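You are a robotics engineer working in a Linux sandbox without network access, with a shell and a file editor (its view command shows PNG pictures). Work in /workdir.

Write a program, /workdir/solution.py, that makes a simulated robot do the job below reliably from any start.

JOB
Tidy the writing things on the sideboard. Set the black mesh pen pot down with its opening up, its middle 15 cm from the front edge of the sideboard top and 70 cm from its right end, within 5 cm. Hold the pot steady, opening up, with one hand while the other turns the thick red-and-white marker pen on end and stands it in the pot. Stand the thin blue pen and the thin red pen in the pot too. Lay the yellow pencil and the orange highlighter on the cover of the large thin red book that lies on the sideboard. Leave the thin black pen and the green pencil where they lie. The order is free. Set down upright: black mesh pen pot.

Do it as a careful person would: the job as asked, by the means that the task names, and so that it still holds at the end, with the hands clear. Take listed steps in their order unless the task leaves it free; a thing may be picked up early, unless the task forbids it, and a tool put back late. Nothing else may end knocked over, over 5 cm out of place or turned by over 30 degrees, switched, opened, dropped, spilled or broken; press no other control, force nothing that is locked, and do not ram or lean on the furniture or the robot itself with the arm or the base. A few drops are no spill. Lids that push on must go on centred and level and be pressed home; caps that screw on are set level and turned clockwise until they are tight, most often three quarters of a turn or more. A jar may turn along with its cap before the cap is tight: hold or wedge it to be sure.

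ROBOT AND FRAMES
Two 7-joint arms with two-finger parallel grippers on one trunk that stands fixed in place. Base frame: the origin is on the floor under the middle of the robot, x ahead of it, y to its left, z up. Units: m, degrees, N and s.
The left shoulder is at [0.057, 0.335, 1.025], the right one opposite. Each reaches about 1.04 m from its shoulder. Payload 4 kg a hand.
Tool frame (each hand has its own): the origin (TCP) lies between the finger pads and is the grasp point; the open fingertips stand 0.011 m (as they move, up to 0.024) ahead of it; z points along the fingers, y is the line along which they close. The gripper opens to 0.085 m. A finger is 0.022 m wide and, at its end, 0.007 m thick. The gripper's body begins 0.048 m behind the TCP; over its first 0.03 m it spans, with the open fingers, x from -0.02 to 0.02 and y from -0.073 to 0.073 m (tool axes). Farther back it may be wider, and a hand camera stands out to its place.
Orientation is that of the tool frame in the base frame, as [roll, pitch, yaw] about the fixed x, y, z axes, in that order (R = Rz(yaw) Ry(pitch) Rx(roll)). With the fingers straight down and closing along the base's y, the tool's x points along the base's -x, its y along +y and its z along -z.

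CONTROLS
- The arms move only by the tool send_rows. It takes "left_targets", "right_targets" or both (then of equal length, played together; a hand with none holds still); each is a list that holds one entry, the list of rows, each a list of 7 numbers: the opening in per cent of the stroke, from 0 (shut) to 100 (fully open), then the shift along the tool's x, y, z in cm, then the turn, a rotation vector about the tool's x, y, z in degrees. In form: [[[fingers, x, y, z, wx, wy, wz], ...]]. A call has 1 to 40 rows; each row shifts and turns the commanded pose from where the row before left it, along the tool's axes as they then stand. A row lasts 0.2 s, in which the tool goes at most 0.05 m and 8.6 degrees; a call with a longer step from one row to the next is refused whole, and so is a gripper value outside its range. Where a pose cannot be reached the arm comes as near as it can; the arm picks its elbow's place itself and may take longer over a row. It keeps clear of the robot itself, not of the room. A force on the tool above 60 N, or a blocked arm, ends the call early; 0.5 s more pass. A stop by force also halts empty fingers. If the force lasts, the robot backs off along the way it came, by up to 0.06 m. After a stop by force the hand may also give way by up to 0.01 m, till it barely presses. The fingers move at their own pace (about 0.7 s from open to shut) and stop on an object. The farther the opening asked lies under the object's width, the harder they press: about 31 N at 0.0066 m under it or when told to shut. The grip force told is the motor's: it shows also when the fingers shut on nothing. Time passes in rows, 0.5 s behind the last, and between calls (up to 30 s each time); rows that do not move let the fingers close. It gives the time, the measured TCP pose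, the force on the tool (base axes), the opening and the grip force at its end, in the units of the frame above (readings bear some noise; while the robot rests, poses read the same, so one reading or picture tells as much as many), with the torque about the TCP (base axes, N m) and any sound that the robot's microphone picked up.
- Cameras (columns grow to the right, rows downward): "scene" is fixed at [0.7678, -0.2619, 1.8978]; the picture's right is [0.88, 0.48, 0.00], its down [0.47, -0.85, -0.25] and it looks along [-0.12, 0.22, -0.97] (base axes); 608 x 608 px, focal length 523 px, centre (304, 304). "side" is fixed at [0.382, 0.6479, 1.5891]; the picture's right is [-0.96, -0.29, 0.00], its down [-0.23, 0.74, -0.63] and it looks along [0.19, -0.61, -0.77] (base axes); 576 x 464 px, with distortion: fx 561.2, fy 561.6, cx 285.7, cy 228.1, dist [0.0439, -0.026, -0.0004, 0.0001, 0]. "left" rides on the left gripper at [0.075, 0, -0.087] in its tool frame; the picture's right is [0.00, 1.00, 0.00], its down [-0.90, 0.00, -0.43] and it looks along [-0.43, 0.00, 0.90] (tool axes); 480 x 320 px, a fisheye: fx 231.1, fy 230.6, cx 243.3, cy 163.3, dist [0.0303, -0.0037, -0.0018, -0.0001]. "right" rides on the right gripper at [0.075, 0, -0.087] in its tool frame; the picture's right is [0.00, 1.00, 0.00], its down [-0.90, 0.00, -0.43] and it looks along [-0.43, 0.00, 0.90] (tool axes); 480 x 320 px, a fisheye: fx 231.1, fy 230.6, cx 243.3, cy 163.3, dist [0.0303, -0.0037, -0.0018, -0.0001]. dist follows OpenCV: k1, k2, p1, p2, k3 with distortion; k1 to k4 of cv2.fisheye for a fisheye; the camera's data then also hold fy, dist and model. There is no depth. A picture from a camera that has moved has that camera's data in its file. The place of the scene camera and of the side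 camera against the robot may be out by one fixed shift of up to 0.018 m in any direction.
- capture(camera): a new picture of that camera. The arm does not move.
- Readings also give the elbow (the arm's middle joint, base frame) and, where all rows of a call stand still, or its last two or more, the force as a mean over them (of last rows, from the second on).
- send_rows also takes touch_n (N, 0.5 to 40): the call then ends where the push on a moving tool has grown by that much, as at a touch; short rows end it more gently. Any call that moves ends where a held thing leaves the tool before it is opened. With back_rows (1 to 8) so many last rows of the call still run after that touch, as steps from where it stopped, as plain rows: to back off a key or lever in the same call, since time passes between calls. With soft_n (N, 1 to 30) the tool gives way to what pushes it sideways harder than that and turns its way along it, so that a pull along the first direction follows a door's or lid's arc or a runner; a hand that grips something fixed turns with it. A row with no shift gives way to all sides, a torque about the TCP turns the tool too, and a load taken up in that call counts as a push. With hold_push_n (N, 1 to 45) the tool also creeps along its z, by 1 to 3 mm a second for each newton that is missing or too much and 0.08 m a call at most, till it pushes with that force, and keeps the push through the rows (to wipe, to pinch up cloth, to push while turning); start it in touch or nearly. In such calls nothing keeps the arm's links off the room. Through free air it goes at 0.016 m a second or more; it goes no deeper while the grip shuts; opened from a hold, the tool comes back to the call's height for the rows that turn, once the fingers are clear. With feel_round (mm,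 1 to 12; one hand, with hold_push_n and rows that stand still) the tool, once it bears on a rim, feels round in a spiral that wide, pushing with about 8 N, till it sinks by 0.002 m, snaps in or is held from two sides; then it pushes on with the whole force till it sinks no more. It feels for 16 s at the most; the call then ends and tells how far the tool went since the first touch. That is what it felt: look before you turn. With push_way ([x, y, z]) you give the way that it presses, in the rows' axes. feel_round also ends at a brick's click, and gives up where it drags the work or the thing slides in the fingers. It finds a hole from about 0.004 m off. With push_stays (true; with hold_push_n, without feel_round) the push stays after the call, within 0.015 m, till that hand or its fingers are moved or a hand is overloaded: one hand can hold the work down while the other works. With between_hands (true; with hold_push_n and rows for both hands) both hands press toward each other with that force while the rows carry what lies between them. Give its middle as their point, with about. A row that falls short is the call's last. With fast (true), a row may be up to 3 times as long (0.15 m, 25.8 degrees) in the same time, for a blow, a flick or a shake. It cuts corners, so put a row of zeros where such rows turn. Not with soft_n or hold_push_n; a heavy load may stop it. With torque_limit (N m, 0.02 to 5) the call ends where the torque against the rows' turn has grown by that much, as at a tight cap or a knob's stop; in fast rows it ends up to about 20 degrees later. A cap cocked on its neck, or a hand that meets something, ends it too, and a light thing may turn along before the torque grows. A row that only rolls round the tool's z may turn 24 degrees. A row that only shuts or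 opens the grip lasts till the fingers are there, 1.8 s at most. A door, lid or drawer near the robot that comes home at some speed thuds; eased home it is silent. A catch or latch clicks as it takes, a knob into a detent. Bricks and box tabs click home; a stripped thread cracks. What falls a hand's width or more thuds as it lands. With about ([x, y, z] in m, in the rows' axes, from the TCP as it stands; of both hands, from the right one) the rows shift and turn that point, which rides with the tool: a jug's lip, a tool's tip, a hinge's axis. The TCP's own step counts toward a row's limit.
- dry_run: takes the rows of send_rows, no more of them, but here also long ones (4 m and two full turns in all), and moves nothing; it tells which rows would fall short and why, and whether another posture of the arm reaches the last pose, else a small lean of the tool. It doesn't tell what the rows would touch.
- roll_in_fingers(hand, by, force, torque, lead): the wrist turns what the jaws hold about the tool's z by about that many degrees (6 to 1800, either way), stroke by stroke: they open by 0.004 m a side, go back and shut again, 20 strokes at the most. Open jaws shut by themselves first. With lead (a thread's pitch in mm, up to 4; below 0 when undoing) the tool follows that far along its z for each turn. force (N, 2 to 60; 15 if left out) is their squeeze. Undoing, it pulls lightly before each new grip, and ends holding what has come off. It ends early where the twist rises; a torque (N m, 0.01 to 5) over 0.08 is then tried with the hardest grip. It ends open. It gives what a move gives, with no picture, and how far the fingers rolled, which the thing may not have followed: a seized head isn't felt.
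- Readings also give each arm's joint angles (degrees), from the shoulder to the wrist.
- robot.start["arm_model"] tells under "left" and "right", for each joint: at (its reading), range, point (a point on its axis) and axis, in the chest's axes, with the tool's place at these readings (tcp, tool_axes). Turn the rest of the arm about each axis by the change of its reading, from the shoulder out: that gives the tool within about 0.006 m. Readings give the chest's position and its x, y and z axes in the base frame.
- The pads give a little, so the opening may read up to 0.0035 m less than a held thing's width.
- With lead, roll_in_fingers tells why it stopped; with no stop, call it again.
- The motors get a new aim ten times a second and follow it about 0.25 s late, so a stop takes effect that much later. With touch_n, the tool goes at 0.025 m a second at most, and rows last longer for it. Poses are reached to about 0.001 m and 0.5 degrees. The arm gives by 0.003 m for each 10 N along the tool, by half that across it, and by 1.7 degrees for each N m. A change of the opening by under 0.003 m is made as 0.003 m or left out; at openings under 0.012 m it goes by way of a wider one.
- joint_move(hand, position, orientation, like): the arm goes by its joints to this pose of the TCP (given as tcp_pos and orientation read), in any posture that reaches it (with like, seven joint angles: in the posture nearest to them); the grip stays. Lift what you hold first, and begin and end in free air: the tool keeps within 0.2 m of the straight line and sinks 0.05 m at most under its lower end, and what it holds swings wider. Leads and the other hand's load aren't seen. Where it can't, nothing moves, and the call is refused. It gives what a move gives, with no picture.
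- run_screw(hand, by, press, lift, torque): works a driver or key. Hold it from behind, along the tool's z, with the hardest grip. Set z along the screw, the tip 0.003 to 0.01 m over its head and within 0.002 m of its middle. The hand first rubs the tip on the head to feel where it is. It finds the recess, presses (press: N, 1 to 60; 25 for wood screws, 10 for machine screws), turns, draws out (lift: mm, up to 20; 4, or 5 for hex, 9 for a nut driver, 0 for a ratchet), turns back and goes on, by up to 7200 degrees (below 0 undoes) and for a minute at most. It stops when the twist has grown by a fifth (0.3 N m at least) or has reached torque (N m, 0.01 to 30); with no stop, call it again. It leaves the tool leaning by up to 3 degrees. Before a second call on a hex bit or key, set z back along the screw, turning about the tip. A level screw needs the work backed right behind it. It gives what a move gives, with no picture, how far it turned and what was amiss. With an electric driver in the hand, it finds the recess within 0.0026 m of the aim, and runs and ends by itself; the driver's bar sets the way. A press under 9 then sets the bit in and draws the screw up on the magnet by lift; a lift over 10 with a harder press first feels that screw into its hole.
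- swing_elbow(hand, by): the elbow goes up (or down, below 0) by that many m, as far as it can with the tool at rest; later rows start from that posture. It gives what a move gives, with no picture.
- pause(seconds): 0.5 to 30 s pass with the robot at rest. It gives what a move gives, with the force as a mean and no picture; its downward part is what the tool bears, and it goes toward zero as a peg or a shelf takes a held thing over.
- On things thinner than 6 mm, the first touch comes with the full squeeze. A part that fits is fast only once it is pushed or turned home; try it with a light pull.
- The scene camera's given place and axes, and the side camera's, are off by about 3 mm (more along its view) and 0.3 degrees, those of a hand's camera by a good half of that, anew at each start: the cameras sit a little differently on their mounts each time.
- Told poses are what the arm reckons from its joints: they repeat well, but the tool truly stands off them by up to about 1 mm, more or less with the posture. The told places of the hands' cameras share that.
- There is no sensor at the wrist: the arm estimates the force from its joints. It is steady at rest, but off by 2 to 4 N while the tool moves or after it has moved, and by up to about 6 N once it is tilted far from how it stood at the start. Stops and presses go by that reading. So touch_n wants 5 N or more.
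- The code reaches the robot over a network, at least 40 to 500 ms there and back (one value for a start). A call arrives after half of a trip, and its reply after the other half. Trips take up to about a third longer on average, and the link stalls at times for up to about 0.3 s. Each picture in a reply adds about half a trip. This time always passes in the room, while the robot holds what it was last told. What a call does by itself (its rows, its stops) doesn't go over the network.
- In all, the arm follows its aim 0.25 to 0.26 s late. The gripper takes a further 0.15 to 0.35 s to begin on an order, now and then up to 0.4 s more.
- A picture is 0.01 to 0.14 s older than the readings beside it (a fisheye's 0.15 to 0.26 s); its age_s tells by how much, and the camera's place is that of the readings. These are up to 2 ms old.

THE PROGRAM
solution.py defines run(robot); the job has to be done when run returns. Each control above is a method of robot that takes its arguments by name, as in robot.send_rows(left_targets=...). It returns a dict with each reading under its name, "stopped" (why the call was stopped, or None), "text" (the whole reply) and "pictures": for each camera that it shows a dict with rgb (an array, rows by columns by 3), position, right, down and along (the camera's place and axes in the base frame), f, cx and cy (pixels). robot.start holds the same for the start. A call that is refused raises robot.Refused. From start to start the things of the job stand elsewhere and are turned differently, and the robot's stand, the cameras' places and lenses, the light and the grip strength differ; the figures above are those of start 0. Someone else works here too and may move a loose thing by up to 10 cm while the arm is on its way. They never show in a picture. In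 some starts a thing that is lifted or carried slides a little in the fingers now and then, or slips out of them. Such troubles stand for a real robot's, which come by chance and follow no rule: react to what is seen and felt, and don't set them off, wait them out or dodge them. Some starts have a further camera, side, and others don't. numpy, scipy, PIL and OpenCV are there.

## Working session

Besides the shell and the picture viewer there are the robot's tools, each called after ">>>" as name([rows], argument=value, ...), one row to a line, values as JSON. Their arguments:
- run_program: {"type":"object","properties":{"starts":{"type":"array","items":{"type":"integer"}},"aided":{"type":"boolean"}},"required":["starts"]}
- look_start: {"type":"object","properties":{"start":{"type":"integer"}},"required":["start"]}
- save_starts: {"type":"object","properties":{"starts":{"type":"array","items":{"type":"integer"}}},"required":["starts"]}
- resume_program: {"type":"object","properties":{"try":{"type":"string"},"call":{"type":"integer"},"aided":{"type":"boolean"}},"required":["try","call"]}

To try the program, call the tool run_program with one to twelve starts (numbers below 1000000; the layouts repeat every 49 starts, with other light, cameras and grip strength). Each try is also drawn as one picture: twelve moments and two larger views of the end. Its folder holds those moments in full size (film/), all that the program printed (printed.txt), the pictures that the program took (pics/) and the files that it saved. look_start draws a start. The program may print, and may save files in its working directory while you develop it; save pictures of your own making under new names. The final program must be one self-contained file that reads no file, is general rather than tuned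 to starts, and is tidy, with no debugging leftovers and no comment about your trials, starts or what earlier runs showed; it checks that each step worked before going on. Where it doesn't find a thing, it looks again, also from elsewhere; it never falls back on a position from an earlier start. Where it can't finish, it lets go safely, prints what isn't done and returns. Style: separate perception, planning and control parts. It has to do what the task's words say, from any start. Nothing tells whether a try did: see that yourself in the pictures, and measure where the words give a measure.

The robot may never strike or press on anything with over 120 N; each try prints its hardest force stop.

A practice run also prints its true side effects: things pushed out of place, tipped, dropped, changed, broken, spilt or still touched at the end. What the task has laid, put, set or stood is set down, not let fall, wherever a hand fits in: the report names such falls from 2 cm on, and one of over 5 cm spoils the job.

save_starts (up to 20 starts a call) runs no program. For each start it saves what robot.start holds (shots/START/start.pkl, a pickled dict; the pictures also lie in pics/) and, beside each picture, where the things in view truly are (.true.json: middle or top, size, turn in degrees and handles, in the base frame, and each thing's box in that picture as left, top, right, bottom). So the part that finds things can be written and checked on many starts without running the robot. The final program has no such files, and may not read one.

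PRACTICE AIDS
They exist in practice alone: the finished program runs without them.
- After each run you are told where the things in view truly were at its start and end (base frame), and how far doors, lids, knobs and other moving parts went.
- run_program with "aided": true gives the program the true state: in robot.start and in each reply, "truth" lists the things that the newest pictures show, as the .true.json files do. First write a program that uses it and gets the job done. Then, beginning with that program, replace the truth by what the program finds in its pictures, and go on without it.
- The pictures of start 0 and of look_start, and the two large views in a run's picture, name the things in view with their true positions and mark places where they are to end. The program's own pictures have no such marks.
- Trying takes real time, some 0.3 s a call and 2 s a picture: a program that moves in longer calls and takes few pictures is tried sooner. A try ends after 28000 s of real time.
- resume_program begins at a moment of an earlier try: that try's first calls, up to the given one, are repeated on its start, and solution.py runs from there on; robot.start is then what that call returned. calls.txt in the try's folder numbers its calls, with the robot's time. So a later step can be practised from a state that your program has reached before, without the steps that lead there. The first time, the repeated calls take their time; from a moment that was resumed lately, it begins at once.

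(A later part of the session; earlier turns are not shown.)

```bash
cd /workdir; sed -n 1270,1680p solution.py
```

```text
                    cost = 300 * max(0.011 - room[i], 0) + abs(yaw - natural) / 70 + abs(sway) / 30 + \
                        abs(abs(lean) - 12) / 25 + angle_between(current.axes, axes) / 150 + 1.5 * stays_upright
                    options.append((cost, seated, entry, -heading(float(yaw)), upright_tilt - lean))
        free = []
        for cost, seated, entry, away, tilt in sorted(options, key=lambda option: option[0])[:250]:
            view = Pose(entry.position + 0.06 * away, entry.axes @ turn(LEFTWARD, -np.clip(tilt - 25, 0, 30)))
            way = Insertion(view, entry, seated, seated.shifted(0.04 * away + 0.075 * UP), opening)
            poses = [seated] + leg(seated, entry) + leg(seated, way.clear, 0.02)
            room = self.hand_room(poses, opening).min()
            if room >= 0:
                free.append((cost + 200 * max(0.008 - room, 0), way))
        return [way for _, way in sorted(free, key=lambda option: option[0])]

    def stand(self, joints, start, held, look_first):
        """Plans to stand a held pen in the pot; they stop first in front of it, or else right over it."""
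        tried = []
        for way in self.insertions(held, start):
            if any(angle_between(way.seated.axes, axes) < 13 for axes in tried):
                continue
            if len(tried) >= 8:
                return
            tried.append(way.seated.axes)
            stop = way.view if look_first else way.entry
            found = self.route(joints, start, stop, 2 * held.kind.radius, held.spheres())
            if found is not None:
                rest = leg(stop, way.entry) + leg(way.entry, way.seated) + way.withdrawal(way.seated)
                end = self.trace(found[1], rest)
                if end is not None:
                    yield Plan(found[0], way, found[0] + rest, end)

    @staticmethod
    def pot_grip(foot, yaw):
        return Pose(foot + POT_GRIP_HEIGHT * UP - POT_GRIP_SHORT * heading(float(yaw)), tool_axes(yaw, 70))

    @staticmethod
    def before_pot(grip):
        return grip.backed(0.095).shifted(0.015 * UP)

    def can_close_in(self, grip):
        """Whether the open hand gets round the pot at this pose without meeting anything else."""
        poses = leg(self.before_pot(grip), grip.backed(0.05), 0.015) + leg(grip.backed(0.05), grip, 0.015)
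        return self.among(replace(self.world, pot=None)).hand_room(poses, STROKE).min() >= 0

    def take_pot(self, joints, start, opening, goal, hold_yaws):
        """Plans to take the pot round its wall and bring it to the goal, ending at one of the yaws."""
        foot = self.world.pot
        facing = bearing(start.axes[:, 2])
        at_pot = level_distance(start.position, foot) < 0.16
        for hold_yaw in hold_yaws:
            preferred = facing if at_pot else hold_yaw
            for yaw in sorted(range(-120, 121, 15), key=lambda y: abs(y - preferred))[:9]:
                grip = self.pot_grip(foot, yaw)
                if self.arm.stretch(grip) > 0.70 or not self.can_close_in(grip):
                    continue
                before = self.before_pot(grip)
                found = self.route(joints, start, before, max(opening, STROKE))
                closing_in = leg(before, grip)
                gripped = None if found is None else self.trace(found[1], closing_in)
                rest = None if gripped is None else self.carry_pot(gripped, grip, goal, hold_yaw)
                if rest is not None:
                    move = PotMove(grip, rest.approach, rest.action)
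                    yield Plan(found[0], move, found[0] + closing_in + rest.path, rest.joints, STROKE)
                    break

    def carry_pot(self, joints, grip, goal, yaw):
        """The plan to carry the held pot low to the goal, or None."""
        load = pot_spheres(grip, self.world.pot, self.world.standing.values())
        around, end = self.among(self.world.without_pot()), self.pot_grip(goal, yaw)
        if around.hand_room([end], STROKE, load, True)[0] < 0.002 or \
                not self.among(self.world.with_pot_at(goal)).can_close_in(end):
            return None
        for height in POT_CARRY_HEIGHTS:
            first, last = grip.shifted(height * UP), end.shifted(height * UP)
            path = leg(grip, first, 0.005) + leg(first, last, 0.015)
            if around.hand_room(path, STROKE, load, True).min() >= 0.002 and \
                    around.hand_room(leg(first, last, 0.015), STROKE, load).min() >= 0:
                lowering = leg(last, end)
                final = self.trace(joints, path + lowering)
                if final is not None:
                    return Plan(path, end, path + lowering, final)
        return None


# ======================================================================================
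# Control
# ======================================================================================

MOST_ROWS = 40
MOST_STEPS = 30
MOST_LOOKS = 4
GUARD_FORCE = 9
TOUCH_FORCE = 5
TRAVEL_OPENING = 0.04
POT_GRIP_OPENING = 2 * POT_RADIUS - 0.0088
POT_TOLERANCE = 0.025
EASY_GRASP = 4.2
SEATING_SLACKS = (0.015, 0.02, 0.035)


class Setback(Exception):
    """A step did not go as planned."""


def rows_along(start, path, opening):
    """A path of poses as the rows that send_rows takes."""
    fingers = float(np.clip(100 * opening / STROKE, 0, 100))
    rows = []
    for before, after in zip([start, *path], path):
        spin = np.degrees(Rotation.from_matrix(before.axes.T @ after.axes).as_rotvec())
        rows.append([fingers, *map(float, 100 * before.to_tool(after.position)), *map(float, spin)])
    return rows


class Body:
    """The two arms: their readings, and checked moves along paths."""

    def __init__(self, robot):
        self.robot, self.readings = robot, robot.start
        self.arms = {hand: Arm(robot.start["arm_model"][hand], robot.start["chest position"], robot.start["chest axes"])
                     for hand in HANDS}
        self.asked = {hand: STROKE for hand in HANDS}

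    def pose(self, hand):
        axes = Rotation.from_euler("xyz", self.readings[f"{hand}_orientation"], degrees=True).as_matrix()
        return Pose(np.array(self.readings[f"{hand}_tcp_pos"]), axes)

    def joints(self, hand):
        return np.array(self.readings[f"{hand}_joint angles"])

    def width(self, hand):
        return self.readings[f"{hand}_width"]

    def spheres(self, hand):
        return np.vstack([self.arms[hand].link_spheres(self.joints(hand)),
                          placed(hand_spheres(self.width(hand)), [self.pose(hand)])[0]])

    def is_gripping(self, hand, radius):
        """Whether the fingers press on something as wide as a thing of this radius."""
        return -0.0055 < self.width(hand) - 2 * radius < 0.007 and self.width(hand) > self.asked[hand] + 0.002

    def is_at(self, hand, pose, distance=0.005, angle=3):
        now = self.pose(hand)
        return np.linalg.norm(now.position - pose.position) < distance and angle_between(now.axes, pose.axes) < angle

    def can_follow(self, hand, path):
        """Whether a dry run of the path reaches all of its poses."""
        stride = -(-len(path) // MOST_ROWS)
        rows = rows_along(self.pose(hand), path[::-stride][::-1], self.asked[hand])
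        try:
            return "fall short" not in self.robot.dry_run(**{f"{hand}_targets": [rows]})["text"]
        except self.robot.Refused:
            return False

    def send(self, hand, path, force=None):
        """Send the hand along a short path, and tell why it stopped, if it did."""
        options = {} if force is None else {"touch_n": force}
        rows = rows_along(self.pose(hand), path, self.asked[hand])
        try:
            self.readings = self.robot.send_rows(**{f"{hand}_targets": [rows]}, **options)
        except self.robot.Refused as refusal:
            raise Setback(f"a move of the {hand} hand was refused: {refusal}") from refusal
        return self.readings["stopped"]

    def move(self, hand, path, opening=None, guard=None):
        """Follow a path to its end; with a guard, slowly and giving up at that push."""
        if opening is not None:
            self.asked[hand] = opening
        for first in range(0, len(path), MOST_ROWS):
            part = path[first:first + MOST_ROWS]
            stopped = self.send(hand, part, guard)
            if stopped or not self.is_at(hand, part[-1], 0.009):
                raise Setback(stopped or f"the {hand} hand fell short")

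    def go(self, hand, pose, step=0.02, guard=None):
        self.move(hand, leg(self.pose(hand), pose, step), guard=guard)

    def feel(self, hand, pose, direction, beyond):
        """Creep to a pose and on in that direction until a touch; gives how far short of the pose that was.

        The force is only an estimate, so an early touch has to be felt twice.
        """
        for _ in range(2):
            self.send(hand, leg(self.pose(hand), pose.shifted(beyond * direction), 0.003)[:MOST_ROWS], TOUCH_FORCE)
            short = float((pose.position - self.pose(hand).position) @ direction)
            if short < 0.005:
                break
        return short

    def grip(self, hand, opening):
        self.asked[hand] = opening
        self.send(hand, [self.pose(hand)])

    def swing(self, hand, pose, posture):
        """Go by the joints to a pose, in the posture nearest to the one given; tells whether that was possible."""
        orientation = Rotation.from_matrix(pose.axes).as_euler("xyz", degrees=True)
        try:
            self.readings = self.robot.joint_move(hand=hand, position=pose.position.tolist(),
                                                  orientation=orientation.tolist(), like=list(map(float, posture)))
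        except self.robot.Refused:
            return False
        return self.is_at(hand, pose)


class Eyes:
    """Takes pictures and keeps the model of the sideboard up to date."""

    def __init__(self, robot, body):
        self.robot, self.body = robot, body
        self.world = World(*WITHIN_REACH)
        self.scene_shift = np.zeros(3)
        self.scene = None
        self.wood = {}

    def view(self, camera, held=None):
        """A new view from a camera, past the arms and what that camera's hand holds."""
        picture = self.robot.capture(camera=camera)["pictures"][camera]
        view = View(picture, self.scene_shift if camera == "scene" else np.zeros(3))
        view = view.hiding(np.vstack([self.body.spheres(hand) for hand in HANDS]))
        if held is not None:
            view = view.hiding(held.to_base(self.body.pose(camera)).spheres(45))
        view.balance(self.world.bare_wood(), self.wood.get(camera))
        self.wood[camera] = view.wood
        return view

    def update(self, view, names):
        """Update the books, the pot and the things named; gives the names of those that the view shows."""
        world = self.world
        if world.book is None or not view.fisheye or view.is_close(world.book.centre):
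            world.book = find_book(view, world)
        if world.book is not None and not view.fisheye:
            world.lower_book_turn = find_lower_book_turn(view, world)
        shown = {"pot"} if update_pot(world, view) else set()
        past_tall_things = view.hiding(world.tall_spheres())
        for name in names:
            if update_lying(world, past_tall_things, name):
                world.standing.pop(name, None)
                shown.add(name)
        return shown

    def look_over(self):
        """Update everything from the scene camera."""
        self.scene = self.view("scene")
        self.update(self.scene, KINDS)

    def look_closely(self, hand, held=None):
        """Update what is near a hand; gives the view and the names of the things that it shows."""
        view = self.view(hand, held)
        return view, self.update(view, [name for name, rod in self.world.lying.items() if view.is_close(rod.centre)])

    def look_into_pot(self, views, expected=(), sought=()):
        """Update what stands in the pot, and add the pens expected or sought there that the views show."""
        standing = self.world.standing
        for name in FOR_THE_POT:
            if name == "red pen" and "marker" in standing:
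                # The marker's cap would pass for the red pen.
                views = [view.hiding(standing["marker"].spheres(30) * (1, 1, 1, 1.3)) for view in views]
            likely = name in standing or name in expected
            if likely or name in sought:
                rod, quality = find_standing(views, self.world.pot, name)
                if quality >= (STANDING_STAYS if likely else STANDING_FOUND):
                    standing[name] = rod

    def measure_top(self, views):
        """Find the top's edges, and then what is on it, from a view of each hand."""
        world = self.world
        for edge, outward in (("front", -AHEAD), ("back", AHEAD)):
            insides = [np.array([view.position[0] + 0.05, view.position[1] / 2, TOP_HEIGHT]) for view in views.values()]
            points = [find_edge(view, inside, outward, 0.3, 0.4) for view, inside in zip(views.values(), insides)]
            if any(point is None for point in points) or abs(points[0][0] - points[1][0]) > 0.015:
                return False
            setattr(world, edge, float(points[0][0] + points[1][0]) / 2)
        world.right, world.left = views["right"].position[1] - 0.5, views["left"].position[1] + 0.5
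        world.plant = np.vstack([find_plant(view, world) for view in views.values()])
        world.book = find_book(views["right"], world) or find_book(views["left"], world)
        for edge, outward in (("right", -LEFTWARD), ("left", LEFTWARD)):
            inside = np.array([(world.front + world.back) / 2, views[edge].position[1], TOP_HEIGHT])
            view = views[edge].hiding(world.covering_spheres())
            point = find_edge(view, inside, outward, 0.45 * (world.back - world.front), 0.55)
            if point is None:
                return False
            setattr(world, edge, float(point[1]))
        for view in views.values():
            self.update(view, KINDS)
        return True

    def align_scene_camera(self):
        """Shift the scene camera until it agrees with the hands' cameras."""
        view, pairs = self.view("scene"), []
        for name, rod in self.world.lying.items():
            seen, quality = find_lying(view, self.world, name, rod.centre)
            if quality >= ROD_FOUND and seen.offset_from(rod) < 0.04:
                pairs.append((seen.centre, rod.centre))
        if len(pairs) >= 2:
            self.scene_shift = camera_shift(view.position, *zip(*pairs))


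class Skills:
    """What the hands can do with the things. Each skill looks before it acts and checks its outcome."""

    def __init__(self, robot):
        self.body = Body(robot)
        self.eyes = Eyes(robot, self.body)
        self.world = self.eyes.world
        self.held = {}
        self.pot_hand = None
        self.misses = Counter()
        self.resting = {hand: np.array(HOME_POSTURE) for hand in HANDS}

    def planner(self, hand):
        """Plans made at home keep farther off the joints' limits, which leaves room to amend them on the way."""
        reserve = FAR_RESERVE if self.body.is_at(hand, HOME[hand]) else NEAR_RESERVE
        return Planner(self.body.arms[hand], self.world, self.body.spheres(OTHER[hand]), reserve)

    def state(self, hand):
        return self.body.joints(hand), self.body.pose(hand)

    def choose(self, hand, plans):
        """The first of the plans that the robot confirms, or None."""
        return next((plan for plan in itertools.islice(plans, 5) if self.body.can_follow(hand, plan.path)), None)

    def require(self, hand, plans):
        plan = self.choose(hand, plans)
        if plan is None:
            raise Setback(f"the {hand} hand has no way to go on")
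        return plan

    def close_in(self, hand, plans, look, plan=None):
        """Go to a plan's first stop, look and plan anew, until the stop stays about where it is."""
        plan = plan or self.require(hand, plans())
        for _ in range(MOST_LOOKS):
            self.body.move(hand, plan.approach, plan.opening)
            look()
            plan = self.require(hand, plans())
            if self.body.is_at(hand, plan.approach[-1], 0.025, 20):
                break
        self.body.move(hand, plan.approach, plan.opening)
        return plan

    def travel(self, hand, goal):
        """Bring an empty hand to a pose; tells whether there was a way."""
        opening = self.body.width(hand)
        found = self.planner(hand).route(*self.state(hand), goal, opening)
        if found is not None:
            self.body.move(hand, found[0])
        return found is not None

    def go_home(self, hand):
        """Bring an empty hand home. Where no path is found, it first backs off upward, as far as it gets."""
        body = self.body
        for _ in range(3):
            if body.is_at(hand, HOME[hand]) or self.travel(hand, HOME[hand]):
                break
            pose = body.pose(hand)
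            retreat = self.planner(hand).raised(pose.backed(0.03), HOME[hand].position[2])
            body.send(hand, leg(pose, retreat, 0.02)[:MOST_ROWS], GUARD_FORCE)
        if np.abs(body.joints(hand) - self.resting[hand]).max() > 20 or not body.is_at(hand, HOME[hand]):
            self.settle(hand)
        if body.asked[hand] != TRAVEL_OPENING:
            body.grip(hand, TRAVEL_OPENING)

    def settle(self, hand):
        """Bring the arm from free air into its resting posture, in stages if it has to turn over on the way."""
        body, arm = self.body, self.body.arms[hand]
        if not body.swing(hand, HOME[hand], HOME_POSTURE):
            postures = np.linspace(body.joints(hand), HOME_POSTURE, 16)
            if self.planner(hand).room(np.array([arm.spheres(q, STROKE) for q in postures])).min() > 0.03:
                for posture in postures[3::3]:
                    body.swing(hand, arm.forward(posture)[0], posture)
            if not body.swing(hand, HOME[hand], HOME_POSTURE):
                self.travel(hand, HOME[hand])
                return
        self.resting[hand] = body.joints(hand)

    def survey(self):
        """Measure the sideboard with the hands' cameras, from other places if the first views do not do."""
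        for hand in HANDS:
            self.settle(hand)
        for ahead in (0.55, 0.62, 0.58, 0.51):
            views = {}
            for hand in HANDS:
                lookout = Pose(np.array([ahead, HOME[hand].position[1], 1.12]), tool_axes(0, 20))
                self.body.move(hand, leg(self.body.pose(hand), lookout), TRAVEL_OPENING)
                views[hand] = self.eyes.view(hand)
                self.body.go(hand, HOME[hand], 0.03)
            if self.eyes.measure_top(views):
                return self.eyes.align_scene_camera()
        raise Setback("the edges of the sideboard are not found")

    def inspect(self, y, sought=()):
        """Look from close by at the stretch of the top around y, and into the pot if it stands there."""
        world = self.world
        hand = "left" if y > 0 else "right"
        if self.travel(hand, Pose(np.array([world.front + 0.12, y, 1.0]), tool_axes(0, 25))):
            view = self.eyes.view(hand)
            self.eyes.update(view, KINDS)
            if world.pot is not None and view.is_close(world.pot + POT_HEIGHT * UP):
                self.eyes.look_into_pot([view], sought=[name for name in sought if name not in world.lying])
        self.go_home(hand)

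    def pick_plans(self, hand, name, by_the_end, onward, limit=np.inf, planner=None):
        """Plans to take a lying thing with a grasp that costs no more than the limit."""
        planner = planner or self.planner(hand)
        if name not in planner.world.lying:
            return iter(())
        grasps = planner.grasps(planner.world.lying[name], by_the_end, self.body.pose(hand))
        return planner.pick(*self.state(hand), self.body.width(hand), [g for g in grasps if g.cost <= limit], onward)

    def look_for(self, hand, name):
        if name not in self.eyes.look_closely(hand)[1]:
            self.world.lying.pop(name, None)
            raise Setback(f"the {name} is not where it was")
```

```bash
cd /workdir; sed -n 1680,2081p solution.py
```

```text
            raise Setback(f"the {name} is not where it was")

    def pick(self, hand, name, plans, plan=None):
        """Come down over a lying thing, make sure that it is still there, and take it."""
        body, world = self.body, self.world
        for _ in range(MOST_LOOKS):
            grasp, plan = self.close_in(hand, plans, partial(self.look_for, hand, name), plan).action, None
            aim = world.lying[name]
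            try:
                body.go(hand, grasp.pose.backed(0.035), guard=GUARD_FORCE)
                self.eyes.look_closely(hand)
                if name in world.lying and world.lying[name].offset_from(aim) < 0.007:
                    return self.grasp(hand, grasp)
            except Setback:
                if hand not in self.held:
                    body.grip(hand, grasp.opening)
                    body.go(hand, grasp.hover)
                raise
            body.go(hand, grasp.hover)
        raise Setback(f"the {name} does not keep still")

    def grasp(self, hand, grasp):
        """Feel for the surface beside the thing, shut the fingers just over it and lift."""
        body, name = self.body, grasp.held.name
        self.misses[name] += 1
        body.go(hand, grasp.pose.backed(0.012), guard=GUARD_FORCE)
        short = body.feel(hand, grasp.pose, grasp.pose.axes[:, 2], 0.007)
        if short > 0.006:
            raise Setback(f"the fingers met something over the {name}")
        body.go(hand, body.pose(hand).shifted(0.0005 * UP) if short > -0.005 else grasp.pose)
        body.grip(hand, 0.0)
        if not body.is_gripping(hand, grasp.held.kind.radius):
            raise Setback(f"the fingers missed the {name}")
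        self.held[hand] = grasp.held
        del self.world.lying[name], self.misses[name]
        body.go(hand, grasp.lifted, 0.01)

    def push_plans(self, hand, name):
        return self.planner(hand).push(*self.state(hand), self.body.width(hand), self.world.lying[name])

    def push(self, hand, name, plan):
        """Push a lying thing by its end, and see that it has moved."""
        body, world = self.body, self.world
        plans, look = partial(self.push_plans, hand, name), partial(self.look_for, hand, name)
        stroke = self.close_in(hand, plans, look, plan).action
        before = world.lying[name]
        self.misses.pop(name, None)
        body.move(hand, stroke, guard=GUARD_FORCE)
        body.go(hand, stroke[-1].backed(HOVER))
        self.eyes.look_closely(hand)
        if name in world.lying and world.lying[name].offset_from(before) < 0.01:
            raise Setback(f"the {name} has not moved")

    def look_with_load(self, hand):
        """Look around, and at how the held thing sits in the fingers."""
        held = self.held[hand]
        if not self.body.is_gripping(hand, held.kind.radius):
            raise Setback(f"the {held.name} has left the fingers")
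        view, shown = self.eyes.look_closely(hand, held)
        seen, quality = find_held(view, self.body.pose(hand), held)
        if quality >= HELD_FOUND:
            self.held[hand] = seen
        return view, shown

    def lay(self, hand, spots):
        """Lay the held thing on one of the spots, which are worked out by spots(planner, name)."""
        body, name = self.body, self.held[hand].name
        opening = 2 * KINDS[name].radius + 0.014

        def plans():
            planner = self.planner(hand)
            return planner.lay(*self.state(hand), self.held[hand], opening, spots(planner, name))

        pose = self.close_in(hand, plans, partial(self.look_with_load, hand)).action
        if body.feel(hand, pose, -UP, 0.012) > 0.014:
            body.go(hand, pose.shifted(0.025 * UP))
            raise Setback(f"something is in the way of the {name}")
        self.let_go(hand, opening)

    def let_go(self, hand, opening):
        """Release a thing that lies on its support, withdraw and see where it has come to rest."""
        self.body.grip(hand, opening)
        rod = self.held.pop(hand).to_base(self.body.pose(hand))
        self.world.lying[rod.name] = rod
        self.body.go(hand, self.body.pose(hand).backed(HOVER), 0.012)
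        if rod.name not in self.eyes.look_closely(hand)[1]:
            self.world.lying.pop(rod.name, None)

    def look_at_pot(self, hand):
        """Before a pen goes in, see where the pot is and what stands in it."""
        view, shown = self.look_with_load(hand)
        if "pot" not in shown and self.pot_hand is None:
            self.eyes.scene = self.eyes.view("scene")
            if not update_pot(self.world, self.eyes.scene):
                raise Setback("the pot is not where it was")
        self.eyes.look_into_pot([view, self.eyes.scene])

    def stand(self, hand):
        """Turn the held pen on end and stand it in the pot."""
        body, world, name = self.body, self.world, self.held[hand].name

        def plans(look_first):
            return self.planner(hand).stand(*self.state(hand), self.held[hand], look_first)

        for slack in SEATING_SLACKS:
            body.move(hand, self.require(hand, plans(True)).approach)
            self.look_at_pot(hand)
            way = self.close_in(hand, partial(plans, False), partial(self.look_with_load, hand)).action
            if self.insert(hand, way, slack):
                break
        else:
            raise Setback(f"the {name} does not go into the pot")
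        body.grip(hand, way.opening)
        world.standing[name] = self.held.pop(hand).to_base(body.pose(hand))
        body.move(hand, way.withdrawal(body.pose(hand)))
        view, _ = self.eyes.look_closely(hand)
        del world.standing[name]
        self.eyes.look_into_pot([view], expected=[name])
        if name not in world.standing:
            raise Setback(f"the {name} is not seen in the pot")

    def insert(self, hand, way, slack):
        """Lower the held pen to the pot's floor; if it is not there in the end, within slack, draw it out again."""
        body, held = self.body, self.held[hand]
        down = unit(way.seated.position - way.entry.position)
        if body.send(hand, leg(body.pose(hand), way.seated.shifted(-0.026 * down), 0.01), GUARD_FORCE):
            short = (way.seated.position - body.pose(hand).position) @ down
        else:
            short = body.feel(hand, way.seated, down, 0.02)
        seated = short < slack
        if seated:
            self.look_with_load(hand)
            tip = min(self.held[hand].to_base(body.pose(hand)).points(2), key=lambda end: end[2])
            on_floor = short > -0.016 or abs(tip[2] - TOP_HEIGHT - POT_FLOOR) < 0.01
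            seated = on_floor and level_distance(tip, self.world.pot) < POT_RADIUS
        if self.pot_hand is not None and not body.is_gripping(self.pot_hand, POT_RADIUS):
            body.go(hand, way.entry, 0.012)
            raise Setback("the pot has left the fingers")
        if not seated:
            body.go(hand, way.entry, 0.012)
            if not body.is_gripping(hand, held.kind.radius):
                raise Setback(f"the {held.name} has left the fingers")
        return seated

    def pot_plans(self, hand, place, yaws):
        return self.planner(hand).take_pot(*self.state(hand), self.body.width(hand), place, yaws)

    def hold_pot(self, hand, plan):
        """Take the pot, set it down where the plan ends, and keep hold of it there."""
        body, world = self.body, self.world
        end = plan.action.end
        plans = partial(self.pot_plans, hand, pot_under(end), (bearing(end.axes[:, 2]), *POT_YAWS[hand]))

        def look():
            view, shown = self.eyes.look_closely(hand)
            if "pot" not in shown:
                raise Setback("the pot is not where it was")
            self.eyes.look_into_pot([view, self.eyes.scene])

        move = self.close_in(hand, plans, look, plan).action
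        body.go(hand, move.grip.backed(0.05), 0.01, GUARD_FORCE)
        if "pot" not in self.eyes.look_closely(hand)[1] or level_distance(world.pot, pot_under(move.grip)) > 0.008:
            body.go(hand, Planner.before_pot(move.grip), 0.01)
            raise Setback("the pot is not where it was")
        self.grip_pot(hand, move.grip)
        if not body.is_at(hand, move.end, 0.012):
            try:
                body.move(hand, move.carrying)
            finally:
                self.lower_pot(hand)
        if "pot" not in self.eyes.look_closely(hand)[1] or not body.is_gripping(hand, POT_RADIUS):
            raise Setback("the pot does not stand upright in the fingers")
        slid_down = body.pose(hand).position[2] - move.end.position[2]
        if slid_down > 0.008:
            body.grip(hand, STROKE)
            self.grip_pot(hand, body.pose(hand).shifted(-slid_down * UP))

    def grip_pot(self, hand, grip):
        self.pot_hand = hand
        self.body.go(hand, grip, 0.01, GUARD_FORCE)
        self.body.grip(hand, POT_GRIP_OPENING)
        if not self.body.is_gripping(hand, POT_RADIUS):
            raise Setback("the fingers missed the pot")

    def lower_pot(self, hand):
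        """Set the carried pot down, by touch, right under the hand."""
        pose = self.body.pose(hand)
        height = pose.position[2] - TOP_HEIGHT - POT_GRIP_HEIGHT
        if self.body.is_gripping(hand, POT_RADIUS):
            self.body.feel(hand, pose.shifted(-height * UP), -UP, 0.01)
        self.world.move_pot(pot_under(pose))

    def release_pot(self):
        hand, self.pot_hand = self.pot_hand, None
        self.body.grip(hand, STROKE)
        self.body.go(hand, Planner.before_pot(self.body.pose(hand)), 0.01)
        self.eyes.look_closely(hand)

    def put_down(self, hand):
        """Free a hand of its pen, laying that on the top if it is still in the fingers."""
        held = self.held[hand]
        if self.body.is_gripping(hand, held.kind.radius):
            try:
                return self.lay(hand, Planner.spots_on_top)
            except Setback:
                if hand not in self.held:
                    return
        if self.body.is_gripping(hand, held.kind.radius):
            pose = self.body.pose(hand)
            self.body.send(hand, leg(pose, pose.shifted((TOP_HEIGHT - pose.position[2]) * UP), 0.01), GUARD_FORCE)
            return self.let_go(hand, 2 * held.kind.radius + 0.014)
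        del self.held[hand]

    def rest(self):
        """Let go of everything safely and bring both hands home."""
        for hand in list(self.held):
            self.put_down(hand)
        if self.pot_hand is not None:
            self.go_home(OTHER[self.pot_hand])
            self.release_pot()
        for hand in HANDS:
            self.go_home(hand)


class Job:
    """Chooses the next step from how things stand, until nothing is left to do."""

    def __init__(self, robot):
        self.skills = Skills(robot)
        self.world = self.skills.world
        self.shifted = []
        self.setbacks = Counter()

    def missing(self):
        """The things of the job whose place is not known."""
        world = self.world
        names = [name for name in FOR_THE_BOOK + FOR_THE_POT if name not in world.lying and name not in world.standing]
        return names + [name for name, thing in (("pot", world.pot), ("book", world.book)) if thing is None]

    def is_pot_placed(self):
        return self.world.pot is not None and level_distance(self.world.pot, self.world.pot_goal) < POT_TOLERANCE

    def left_to_do(self):
        undone = [f"lay the {name} on the book" for name in FOR_THE_BOOK if not self.world.is_on_book(name)]
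        undone += [f"stand the {name} in the pot" for name in FOR_THE_POT if name not in self.world.standing]
        return undone + ["set the pot in its place"] * (not self.is_pot_placed())

    def steps(self):
        """The steps that are open, most wanted first, each as a method, the thing and further arguments.

        Such a method tells whether it found a way and was carried out.
        """
        world = self.world
        ways = {}
        if world.book is not None:
            ways.update({name: self.lay_on_book for name in FOR_THE_BOOK if not world.is_on_book(name)})
        if world.pot is not None:
            ways.update({name: self.stand_pen for name in THIN_PENS}, marker=self.stand_marker)
        for group in ((*FOR_THE_BOOK, "marker"), THIN_PENS):
            names = [name for name in group if name in ways and name in world.lying]
            yield from ((self.push_free, name) for name in names if self.skills.misses[name] >= 2)
            for limit in (EASY_GRASP, np.inf):
                yield from ((ways[name], name, limit) for name in names)
                yield from ((self.shift_aside, name, limit) for name in names if name not in self.shifted)
            yield from ((self.push_free, name) for name in names if world.is_hemmed_in(world.lying[name]))
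            if world.pot is not None and not self.is_pot_placed():
                yield self.place_pot, "pot"
        stuck = [name for name in ways if name in world.lying and self.shifted.count(name) < 2]
        yield from ((self.shift_aside, name, np.inf) for name in stuck)

    def hands_for(self, name):
        """Both hands, the nearer one first."""
        return HANDS if self.world.lying[name].centre[1] > 0 else HANDS[::-1]

    def fetch(self, hands, name, by_the_end, onward, limit):
        """Pick a thing up with the first of the hands that can bring it where it has to go."""
        for hand in hands:
            plans = partial(self.skills.pick_plans, hand, name, by_the_end, onward)
            plan = self.skills.choose(hand, plans(limit))
            if plan is not None:
                self.skills.pick(hand, name, partial(plans, limit + 1.5), plan)
                return hand
        return None

    def carry_over(self, hands, name, spots, limit):
        """Take a lying thing and lay it on one of the spots."""
        def onward(planner, joints, grasp):
            roomy_spots = spots(planner, name, 0.014 if limit == EASY_GRASP else 0.002)
            return planner.lay(joints, grasp.lifted, grasp.held, grasp.opening, roomy_spots)

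        hand = self.fetch(hands, name, False, onward, limit)
        if hand is not None:
            self.skills.lay(hand, spots)
        return hand is not None

    def lay_on_book(self, name, limit):
        return self.carry_over(HANDS[::-1], name, Planner.spots_on_book, limit)

    def shift_aside(self, name, limit):
        """Move a thing to where it is easier to take."""
        shifted = self.carry_over(self.hands_for(name), name, Planner.spots_on_top, limit)
        self.shifted += [name] * shifted
        return shifted

    def push_free(self, name):
        """Push a thing that the fingers do not get round to where they can."""
        for hand in self.hands_for(name):
            plan = self.skills.choose(hand, self.skills.push_plans(hand, name))
            if plan is not None:
                self.skills.push(hand, name, plan)
                return True
        return False

    @staticmethod
    def into_pot(planner, joints, grasp):
        return planner.stand(joints, grasp.lifted, grasp.held, True)

    def stand_pen(self, name, limit):
        hand = self.fetch(self.hands_for(name), name, True, self.into_pot, limit)
        if hand is not None:
            self.skills.stand(hand)
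        return hand is not None

    def stand_marker(self, name, limit):
        """One hand holds the pot, in its final place if that is free, and the other brings the marker."""
        skills, world = self.skills, self.world
        for place, holder in itertools.product((world.pot_goal, world.pot), HANDS):
            hand = OTHER[holder]
            for plan in skills.pot_plans(holder, place, POT_YAWS[holder]):
                holding = skills.body.arms[holder].spheres(plan.joints, 2 * POT_RADIUS)
                planner = Planner(skills.body.arms[hand], world.with_pot_at(place), holding)
                if next(skills.pick_plans(hand, name, True, self.into_pot, limit, planner), None) is None or \
                        not skills.body.can_follow(holder, plan.path):
                    continue
                skills.hold_pot(holder, plan)
                if self.fetch([hand], name, True, self.into_pot, np.inf) is None:
                    raise Setback(f"the {name} is out of the free hand's reach")
                skills.stand(hand)
                return True
        return False

    def place_pot(self, _):
        for offset, hand in itertools.product(POT_OFFSETS, HANDS):
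            yaws = POT_YAWS[hand] + POT_YAWS[OTHER[hand]]
            plan = self.skills.choose(hand, self.skills.pot_plans(hand, self.world.pot_goal + offset, yaws))
            if plan is not None:
                self.skills.hold_pot(hand, plan)
                return True
        return False

    def search(self):
        """Look for missing things from places along the whole top, and last in the pot."""
        world = self.world
        for y in np.linspace(world.right + 0.22, world.left - 0.42, 4):
            if self.missing():
                self.skills.inspect(y)
        if self.missing() and world.pot is not None:
            self.skills.inspect(world.pot[1], self.missing())

    def attempt(self, method, name, *arguments):
        try:
            return method(name, *arguments)
        except Setback:
            self.setbacks[name] += 1
            raise

    def take_step(self):
        """Do one step, and tell whether there may be more to do. A thing with many setbacks gives way to the others."""
        skills, world = self.skills, self.world
        skills.rest()
        skills.eyes.look_over()
        self.search()
        if any(self.attempt(*step) for step in sorted(self.steps(), key=lambda step: self.setbacks[step[1]] // 3)):
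            return True
        before = self.left_to_do()
        if world.pot is not None:
            skills.inspect(world.pot[1])
        if world.book is not None:
            skills.inspect(world.book.centre[1])
        return self.left_to_do() != before

    def work(self):
        """Go on step by step. After a setback, the next step starts afresh from what is seen."""
        self.skills.survey()
        for _ in range(MOST_STEPS):
            try:
                if not self.take_step():
                    return
            except Setback as setback:
                print(f"Setback: {setback}")
        self.skills.rest()


def run(robot):
    """Do the job, and print what is left undone."""
    job = Job(robot)
    try:
        job.work()
    except Setback as setback:
        print(f"Giving up: {setback}")
    undone = job.left_to_do()
    print("Not done: " + "; ".join(undone) if undone else "The writing things are tidied.")
```

>>> run_program(starts=[1000,1001,1002,1003,1004,1005,1006,1007,1008,1009,1010,1011])

```text
start 1000: the program ran to its end; ended at 436 s after 219 calls; force stops 0; side effects: none; picture: runs/020_start1000/film.png
truly, at the start (base frame, m): pen pot middle [0.77, 0.19, 0.849], turned -90.0 degrees; sideboard top top [0.738, 0.07, 0.8], turned -90.0 degrees; marker pen middle [0.651, -0.05, 0.809], turned -10.0 degrees; pen middle [0.62, 0.36, 0.805], turned 0.0 degrees; pen middle [0.646, 0.259, 0.805], turned -166.0 degrees; pencil middle [0.572, 0.119, 0.804], turned 56.0 degrees; paperback middle [0.73, -0.35, 0.817], turned -63.0 degrees; highlighter middle [0.795, 0.019, 0.808], turned 40.0 degrees
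truly, at the end (base frame, m): pen pot middle [0.679, 0.069, 0.849], turned -90.0 degrees; sideboard top top [0.738, 0.07, 0.8], turned -90.0 degrees; marker pen middle [0.679, 0.076, 0.866], turned 50.0 degrees; pen middle [0.665, 0.058, 0.865], turned 147.0 degrees; pen middle [0.703, 0.077, 0.873], turned -118.0 degrees; pencil middle [0.727, -0.334, 0.826], turned 56.0 degrees; paperback middle [0.73, -0.35, 0.817], turned -64.0 degrees; highlighter middle [0.746, -0.396, 0.83], turned 40.0 degrees
truly, parts that move: top sideboard drawer slides from 0 (shut) to 308 (open) mm: 0 at the start, 0 to 0 on the way, 0 at the end; middle sideboard drawer slides from 0 (shut) to 308 (open) mm: 0 at the start, 0 to 0 on the way, 0 at the end
Setback: stopped in row 10 (right hand): the held thing left the tool; the commanded pose is now the measured one
The writing things are tidied.

start 1001: the program ran to its end; ended at 377 s after 181 calls; force stops 0; side effects: none; picture: runs/020_start1001/film.png
truly, at the start (base frame, m): pen pot middle [0.738, 0.13, 0.849], turned -90.0 degrees; sideboard top top [0.688, 0.02, 0.8], turned -90.0 degrees; marker pen middle [0.598, -0.09, 0.809], turned 0.0 degrees; pen middle [0.588, 0.3, 0.805], turned 0.0 degrees; pen middle [0.62, 0.197, 0.805], turned 146.0 degrees; pencil middle [0.561, -0.178, 0.804], turned 29.0 degrees; paperback middle [0.68, -0.4, 0.817], turned -63.0 degrees; highlighter middle [0.781, -0.104, 0.808], turned -61.0 degrees
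truly, at the end (base frame, m): pen pot middle [0.629, 0.017, 0.849], turned -119.0 degrees; sideboard top top [0.688, 0.02, 0.8], turned -90.0 degrees; marker pen middle [0.64, 0.026, 0.868], turned -125.0 degrees; pen middle [0.626, 0.002, 0.864], turned -37.0 degrees; pen middle [0.628, 0.015, 0.865], turned 134.0 degrees; pencil middle [0.674, -0.367, 0.826], turned 44.0 degrees; paperback middle [0.68, -0.4, 0.817], turned -66.0 degrees; highlighter middle [0.71, -0.416, 0.83], turned -101.0 degrees
truly, parts that move: top sideboard drawer slides from 0 (shut) to 308 (open) mm: 0 at the start, 0 to 0 on the way, 0 at the end
Setback: the right hand has no way to go on
The writing things are tidied.

start 1002: the program ran to its end; ended at 334 s after 175 calls; force stops 0; side effects: none; picture: runs/020_start1002/film.png
truly, at the start (base frame, m): pen pot middle [0.753, 0.164, 0.849], turned -6.0 degrees; sideboard top top [0.738, 0.02, 0.8], turned -90.0 degrees; marker pen middle [0.614, -0.09, 0.809], turned 0.0 degrees; pen middle [0.604, 0.3, 0.805], turned 0.0 degrees; pen middle [0.634, 0.23, 0.805], turned 0.0 degrees; pencil middle [0.634, -0.17, 0.804], turned 0.0 degrees; paperback middle [0.73, -0.4, 0.817], turned -63.0 degrees; highlighter middle [0.63, -0.211, 0.808], turned 0.0 degrees
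truly, at the end (base frame, m): pen pot middle [0.682, 0.021, 0.849], turned -21.0 degrees; sideboard top top [0.738, 0.02, 0.8], turned -90.0 degrees; marker pen middle [0.69, 0.033, 0.869], turned -134.0 degrees; pen middle [0.682, -0.003, 0.875], turned -155.0 degrees; pen middle [0.668, 0.002, 0.875], turned -147.0 degrees; pencil middle [0.722, -0.361, 0.826], turned 44.0 degrees; paperback middle [0.73, -0.4, 0.817], turned -62.0 degrees; highlighter middle [0.733, -0.46, 0.83], turned -1.0 degrees
truly, parts that move: top sideboard drawer slides from 0 (shut) to 308 (open) mm: 0 at the start, 0 to 0 on the way, 0 at the end
The writing things are tidied.

start 1003: the program ran to its end; ended at 329 s after 169 calls; force stops 0; side effects: none; picture: runs/020_start1003/film.png
truly, at the start (base frame, m): pen pot middle [0.702, 0.151, 0.849], turned -90.0 degrees; sideboard top top [0.688, 0.02, 0.8], turned -90.0 degrees; marker pen middle [0.61, -0.092, 0.809], turned -172.0 degrees; pen middle [0.55, 0.3, 0.805], turned 0.0 degrees; pen middle [0.59, 0.175, 0.805], turned -136.0 degrees; pencil middle [0.564, -0.173, 0.804], turned -20.0 degrees; paperback middle [0.68, -0.4, 0.817], turned -63.0 degrees; highlighter middle [0.733, -0.043, 0.808], turned 95.0 degrees
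truly, at the end (base frame, m): pen pot middle [0.628, 0.019, 0.849], turned -105.0 degrees; sideboard top top [0.688, 0.02, 0.8], turned -90.0 degrees; marker pen middle [0.638, 0.025, 0.867], turned 45.0 degrees; pen middle [0.62, 0.007, 0.864], turned -61.0 degrees; pen middle [0.636, 0.048, 0.874], turned -163.0 degrees; pencil middle [0.674, -0.356, 0.826], turned -36.0 degrees; paperback middle [0.68, -0.4, 0.817], turned -59.0 degrees; highlighter middle [0.639, -0.421, 0.83], turned 94.0 degrees
truly, parts that move: top sideboard drawer slides from 0 (shut) to 308 (open) mm: 0 at the start, 0 to 0 on the way, 0 at the end; right sideboard door turns from 0 (shut) to 108 (open) degrees: 0 at the start, 0 to 0 on the way, 0 at the end
The writing things are tidied.

start 1004: the program ran to its end; ended at 348 s after 169 calls; force stops 0; side effects: none; picture: runs/020_start1004/film.png
truly, at the start (base frame, m): pen pot middle [0.702, 0.208, 0.849], turned -149.0 degrees; sideboard top top [0.688, 0.07, 0.8], turned -90.0 degrees; marker pen middle [0.61, -0.055, 0.809], turned 23.0 degrees; pen middle [0.558, 0.35, 0.805], turned 0.0 degrees; pen middle [0.583, 0.251, 0.805], turned -105.0 degrees; pencil middle [0.485, 0.039, 0.804], turned -90.0 degrees; paperback middle [0.68, -0.35, 0.817], turned -63.0 degrees; highlighter middle [0.841, 0.123, 0.808], turned -26.0 degrees; paperback middle [0.68, -0.35, 0.806], turned 76.0 degrees
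truly, at the end (base frame, m): pen pot middle [0.629, 0.072, 0.849], turned -148.0 degrees; sideboard top top [0.688, 0.07, 0.8], turned -90.0 degrees; marker pen middle [0.64, 0.077, 0.868], turned -139.0 degrees; pen middle [0.626, 0.059, 0.863], turned -40.0 degrees; pen middle [0.634, 0.097, 0.872], turned -166.0 degrees; pencil middle [0.653, -0.342, 0.826], turned -89.0 degrees; paperback middle [0.68, -0.35, 0.817], turned -57.0 degrees; highlighter middle [0.612, -0.311, 0.83], turned -86.0 degrees; paperback middle [0.68, -0.35, 0.806], turned -14.0 degrees
truly, parts that move: top sideboard drawer slides from 0 (shut) to 308 (open) mm: 0 at the start, 0 to 0 on the way, 0 at the end
The writing things are tidied.

start 1005: the program ran to its end; ended at 342 s after 171 calls; force stops 0; side effects: none; picture: runs/020_start1005/film.png
truly, at the start (base frame, m): pen pot middle [0.657, 0.232, 0.849], turned 6.0 degrees; sideboard top top [0.638, 0.07, 0.8], turned -90.0 degrees; marker pen middle [0.538, -0.027, 0.809], turned -4.0 degrees; pen middle [0.52, 0.35, 0.805], turned 0.0 degrees; pen middle [0.555, 0.259, 0.805], turned 78.0 degrees; pencil middle [0.703, -0.154, 0.804], turned 169.0 degrees; paperback middle [0.63, -0.35, 0.817], turned -63.0 degrees; highlighter middle [0.694, -0.027, 0.808], turned 36.0 degrees
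truly, at the end (base frame, m): pen pot middle [0.581, 0.065, 0.849], turned -10.0 degrees; sideboard top top [0.638, 0.07, 0.8], turned -90.0 degrees; marker pen middle [0.591, 0.074, 0.869], turned -134.0 degrees; pen middle [0.575, 0.08, 0.864], turned -140.0 degrees; pen middle [0.574, 0.051, 0.864], turned -179.0 degrees; pencil middle [0.637, -0.334, 0.826], turned 139.0 degrees; paperback middle [0.63, -0.35, 0.817], turned -63.0 degrees; highlighter middle [0.634, -0.413, 0.83], turned -8.0 degrees; paperback middle [0.63, -0.35, 0.806], turned 96.0 degrees
truly, parts that move: top sideboard drawer slides from 0 (shut) to 308 (open) mm: 0 at the start, 0 to 0 on the way, 0 at the end; middle sideboard drawer slides from 0 (shut) to 308 (open) mm: 0 at the start, 0 to 0 on the way, 0 at the end; left sideboard door turns from 0 (shut) to 108 (open) degrees: 0 at the start, 0 to 0 on the way, 0 at the end
The writing things are tidied.

start 1006: the program ran to its end; ended at 353 s after 180 calls; force stops 0; side effects: none; picture: runs/020_start1006/film.png
truly, at the start (base frame, m): pen pot middle [0.688, 0.212, 0.849], turned -100.0 degrees; sideboard top top [0.638, 0.07, 0.8], turned -90.0 degrees; marker pen middle [0.532, -0.026, 0.809], turned -176.0 degrees; pen middle [0.52, 0.35, 0.805], turned 0.0 degrees; pen middle [0.564, 0.255, 0.805], turned -37.0 degrees; pencil middle [0.557, -0.145, 0.804], turned -162.0 degrees; paperback middle [0.63, -0.35, 0.817], turned -63.0 degrees; highlighter middle [0.79, -0.218, 0.808], turned -80.0 degrees
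truly, at the end (base frame, m): pen pot middle [0.58, 0.066, 0.849], turned -133.0 degrees; sideboard top top [0.638, 0.07, 0.8], turned -90.0 degrees; marker pen middle [0.591, 0.074, 0.869], turned 68.0 degrees; pen middle [0.58, 0.05, 0.867], turned -51.0 degrees; pen middle [0.571, 0.061, 0.863], turned -100.0 degrees; pencil middle [0.634, -0.326, 0.826], turned -133.0 degrees; paperback middle [0.63, -0.35, 0.817], turned -67.0 degrees; highlighter middle [0.664, -0.368, 0.83], turned -110.0 degrees; paperback middle [0.63, -0.35, 0.806], turned 174.0 degrees
truly, parts that move: top sideboard drawer slides from 0 (shut) to 308 (open) mm: 0 at the start, 0 to 0 on the way, 0 at the end
Setback: the marker has left the fingers
The writing things are tidied.

start 1007: the program ran to its end; ended at 360 s after 178 calls; force stops 0; side effects: none; picture: runs/020_start1007/film.png
truly, at the start (base frame, m): pen pot middle [0.783, 0.227, 0.849], turned 37.0 degrees; sideboard top top [0.738, 0.07, 0.8], turned -90.0 degrees; marker pen middle [0.656, -0.029, 0.809], turned 13.0 degrees; pen middle [0.62, 0.363, 0.805], turned 0.0 degrees; pen middle [0.639, 0.27, 0.805], turned 98.0 degrees; pencil middle [0.605, -0.156, 0.804], turned -11.0 degrees; paperback middle [0.73, -0.35, 0.817], turned -63.0 degrees; highlighter middle [0.815, 0.103, 0.808], turned -39.0 degrees
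truly, at the end (base frame, m): pen pot middle [0.68, 0.068, 0.849], turned 38.0 degrees; sideboard top top [0.738, 0.07, 0.8], turned -90.0 degrees; marker pen middle [0.683, 0.08, 0.867], turned -132.0 degrees; pen middle [0.666, 0.064, 0.864], turned 136.0 degrees; pen middle [0.703, 0.061, 0.875], turned -11.0 degrees; pencil middle [0.723, -0.326, 0.826], turned -41.0 degrees; paperback middle [0.73, -0.35, 0.817], turned -65.0 degrees; highlighter middle [0.743, -0.289, 0.83], turned -39.0 degrees
truly, parts that move: top sideboard drawer slides from 0 (shut) to 308 (open) mm: 0 at the start, 0 to 0 on the way, 0 at the end; left sideboard door turns from 0 (shut) to 108 (open) degrees: 0 at the start, 0 to 0 on the way, 0 at the end
The writing things are tidied.

start 1008: the program ran to its end; ended at 415 s after 184 calls; force stops 0; side effects: none; picture: runs/020_start1008/film.png
truly, at the start (base frame, m): pen pot middle [0.778, 0.301, 0.849], turned 93.0 degrees; sideboard top top [0.738, 0.12, 0.8], turned -90.0 degrees; marker pen middle [0.641, 0.026, 0.809], turned 152.0 degrees; pen middle [0.607, 0.438, 0.805], turned -93.0 degrees; pen middle [0.635, 0.318, 0.805], turned -157.0 degrees; pencil middle [0.65, -0.07, 0.804], turned 0.0 degrees; paperback middle [0.73, -0.3, 0.817], turned -63.0 degrees; highlighter middle [0.808, 0.0, 0.808], turned -33.0 degrees
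truly, at the end (base frame, m): pen pot middle [0.68, 0.116, 0.849], turned 93.0 degrees; sideboard top top [0.738, 0.12, 0.8], turned -90.0 degrees; marker pen middle [0.685, 0.12, 0.865], turned -121.0 degrees; pen middle [0.674, 0.099, 0.866], turned 144.0 degrees; pen middle [0.68, 0.14, 0.872], turned -133.0 degrees; pencil middle [0.712, -0.292, 0.826], turned 60.0 degrees; paperback middle [0.73, -0.3, 0.817], turned -65.0 degrees; highlighter middle [0.749, -0.323, 0.83], turned 42.0 degrees
truly, parts that move: top sideboard drawer slides from 0 (shut) to 308 (open) mm: 0 at the start, 0 to 0 on the way, 0 at the end; left sideboard door turns from 0 (shut) to 108 (open) degrees: 0 at the start, 0 to 0 on the way, 0 at the end
The writing things are tidied.

start 1009: the program ran to its end; ended at 462 s after 201 calls; force stops 0; side effects: none; picture: runs/020_start1009/film.png
truly, at the start (base frame, m): pen pot middle [0.783, 0.18, 0.849], turned -90.0 degrees; sideboard top top [0.738, 0.07, 0.8], turned -90.0 degrees; marker pen middle [0.643, -0.04, 0.809], turned 0.0 degrees; pen middle [0.633, 0.35, 0.805], turned 0.0 degrees; pen middle [0.665, 0.258, 0.805], turned 1.0 degrees; pencil middle [0.621, -0.154, 0.804], turned -165.0 degrees; paperback middle [0.73, -0.35, 0.817], turned -63.0 degrees; highlighter middle [0.856, -0.013, 0.808], turned 110.0 degrees
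truly, at the end (base frame, m): pen pot middle [0.682, 0.065, 0.849], turned -87.0 degrees; sideboard top top [0.738, 0.07, 0.8], turned -90.0 degrees; marker pen middle [0.684, 0.079, 0.868], turned -125.0 degrees; pen middle [0.668, 0.063, 0.864], turned 126.0 degrees; pen middle [0.701, 0.07, 0.868], turned -117.0 degrees; pencil middle [0.733, -0.305, 0.826], turned -135.0 degrees; paperback middle [0.73, -0.35, 0.817], turned -65.0 degrees; highlighter middle [0.749, -0.409, 0.83], turned 152.0 degrees
truly, parts that move: top sideboard drawer slides from 0 (shut) to 308 (open) mm: 0 at the start, 0 to 0 on the way, 0 at the end
The writing things are tidied.

start 1010: the program ran to its end; ended at 382 s after 178 calls; force stops 0; side effects: none; picture: runs/020_start1010/film.png
truly, at the start (base frame, m): pen pot middle [0.804, 0.214, 0.849], turned -28.0 degrees; sideboard top top [0.738, 0.07, 0.8], turned -90.0 degrees; marker pen middle [0.658, -0.029, 0.809], turned -4.0 degrees; pen middle [0.638, 0.336, 0.805], turned -26.0 degrees; pen middle [0.661, 0.28, 0.805], turned 0.0 degrees; pencil middle [0.597, -0.129, 0.804], turned -162.0 degrees; paperback middle [0.73, -0.35, 0.817], turned -63.0 degrees; highlighter middle [0.834, 0.089, 0.808], turned 177.0 degrees
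truly, at the end (base frame, m): pen pot middle [0.68, 0.063, 0.849], turned -28.0 degrees; sideboard top top [0.738, 0.07, 0.8], turned -90.0 degrees; marker pen middle [0.688, 0.074, 0.869], turned -133.0 degrees; pen middle [0.667, 0.054, 0.864], turned -80.0 degrees; pen middle [0.685, 0.09, 0.874], turned -158.0 degrees; pencil middle [0.717, -0.329, 0.826], turned -118.0 degrees; paperback middle [0.73, -0.35, 0.817], turned -64.0 degrees; highlighter middle [0.747, -0.371, 0.83], turned -139.0 degrees
truly, parts that move: top sideboard drawer slides from 0 (shut) to 308 (open) mm: 0 at the start, 0 to 0 on the way, 0 at the end; middle sideboard drawer slides from 0 (shut) to 308 (open) mm: 0 at the start, 0 to 0 on the way, 0 at the end
The writing things are tidied.

start 1011: the program ran to its end; ended at 345 s after 169 calls; force stops 0; side effects: none; picture: runs/020_start1011/film.png
truly, at the start (base frame, m): pen pot middle [0.67, 0.13, 0.849], turned -90.0 degrees; sideboard top top [0.638, 0.02, 0.8], turned -90.0 degrees; marker pen middle [0.53, -0.09, 0.809], turned 0.0 degrees; pen middle [0.515, 0.262, 0.805], turned 3.0 degrees; pen middle [0.55, 0.23, 0.805], turned 0.0 degrees; pencil middle [0.637, -0.172, 0.804], turned -148.0 degrees; paperback middle [0.63, -0.4, 0.817], turned -63.0 degrees; highlighter middle [0.754, 0.044, 0.808], turned -76.0 degrees; paperback middle [0.63, -0.4, 0.806], turned 76.0 degrees
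truly, at the end (base frame, m): pen pot middle [0.581, 0.021, 0.849], turned -104.0 degrees; sideboard top top [0.638, 0.02, 0.8], turned -90.0 degrees; marker pen middle [0.591, 0.027, 0.868], turned 49.0 degrees; pen middle [0.575, 0.007, 0.864], turned -53.0 degrees; pen middle [0.565, 0.018, 0.864], turned -109.0 degrees; pencil middle [0.632, -0.373, 0.826], turned -133.0 degrees; paperback middle [0.63, -0.4, 0.817], turned -61.0 degrees; highlighter middle [0.597, -0.354, 0.83], turned -120.0 degrees; paperback middle [0.63, -0.4, 0.806], turned -45.0 degrees
truly, parts that move: top sideboard drawer slides from 0 (shut) to 308 (open) mm: 0 at the start, 0 to 0 on the way, 0 at the end
The writing things are tidied.
```

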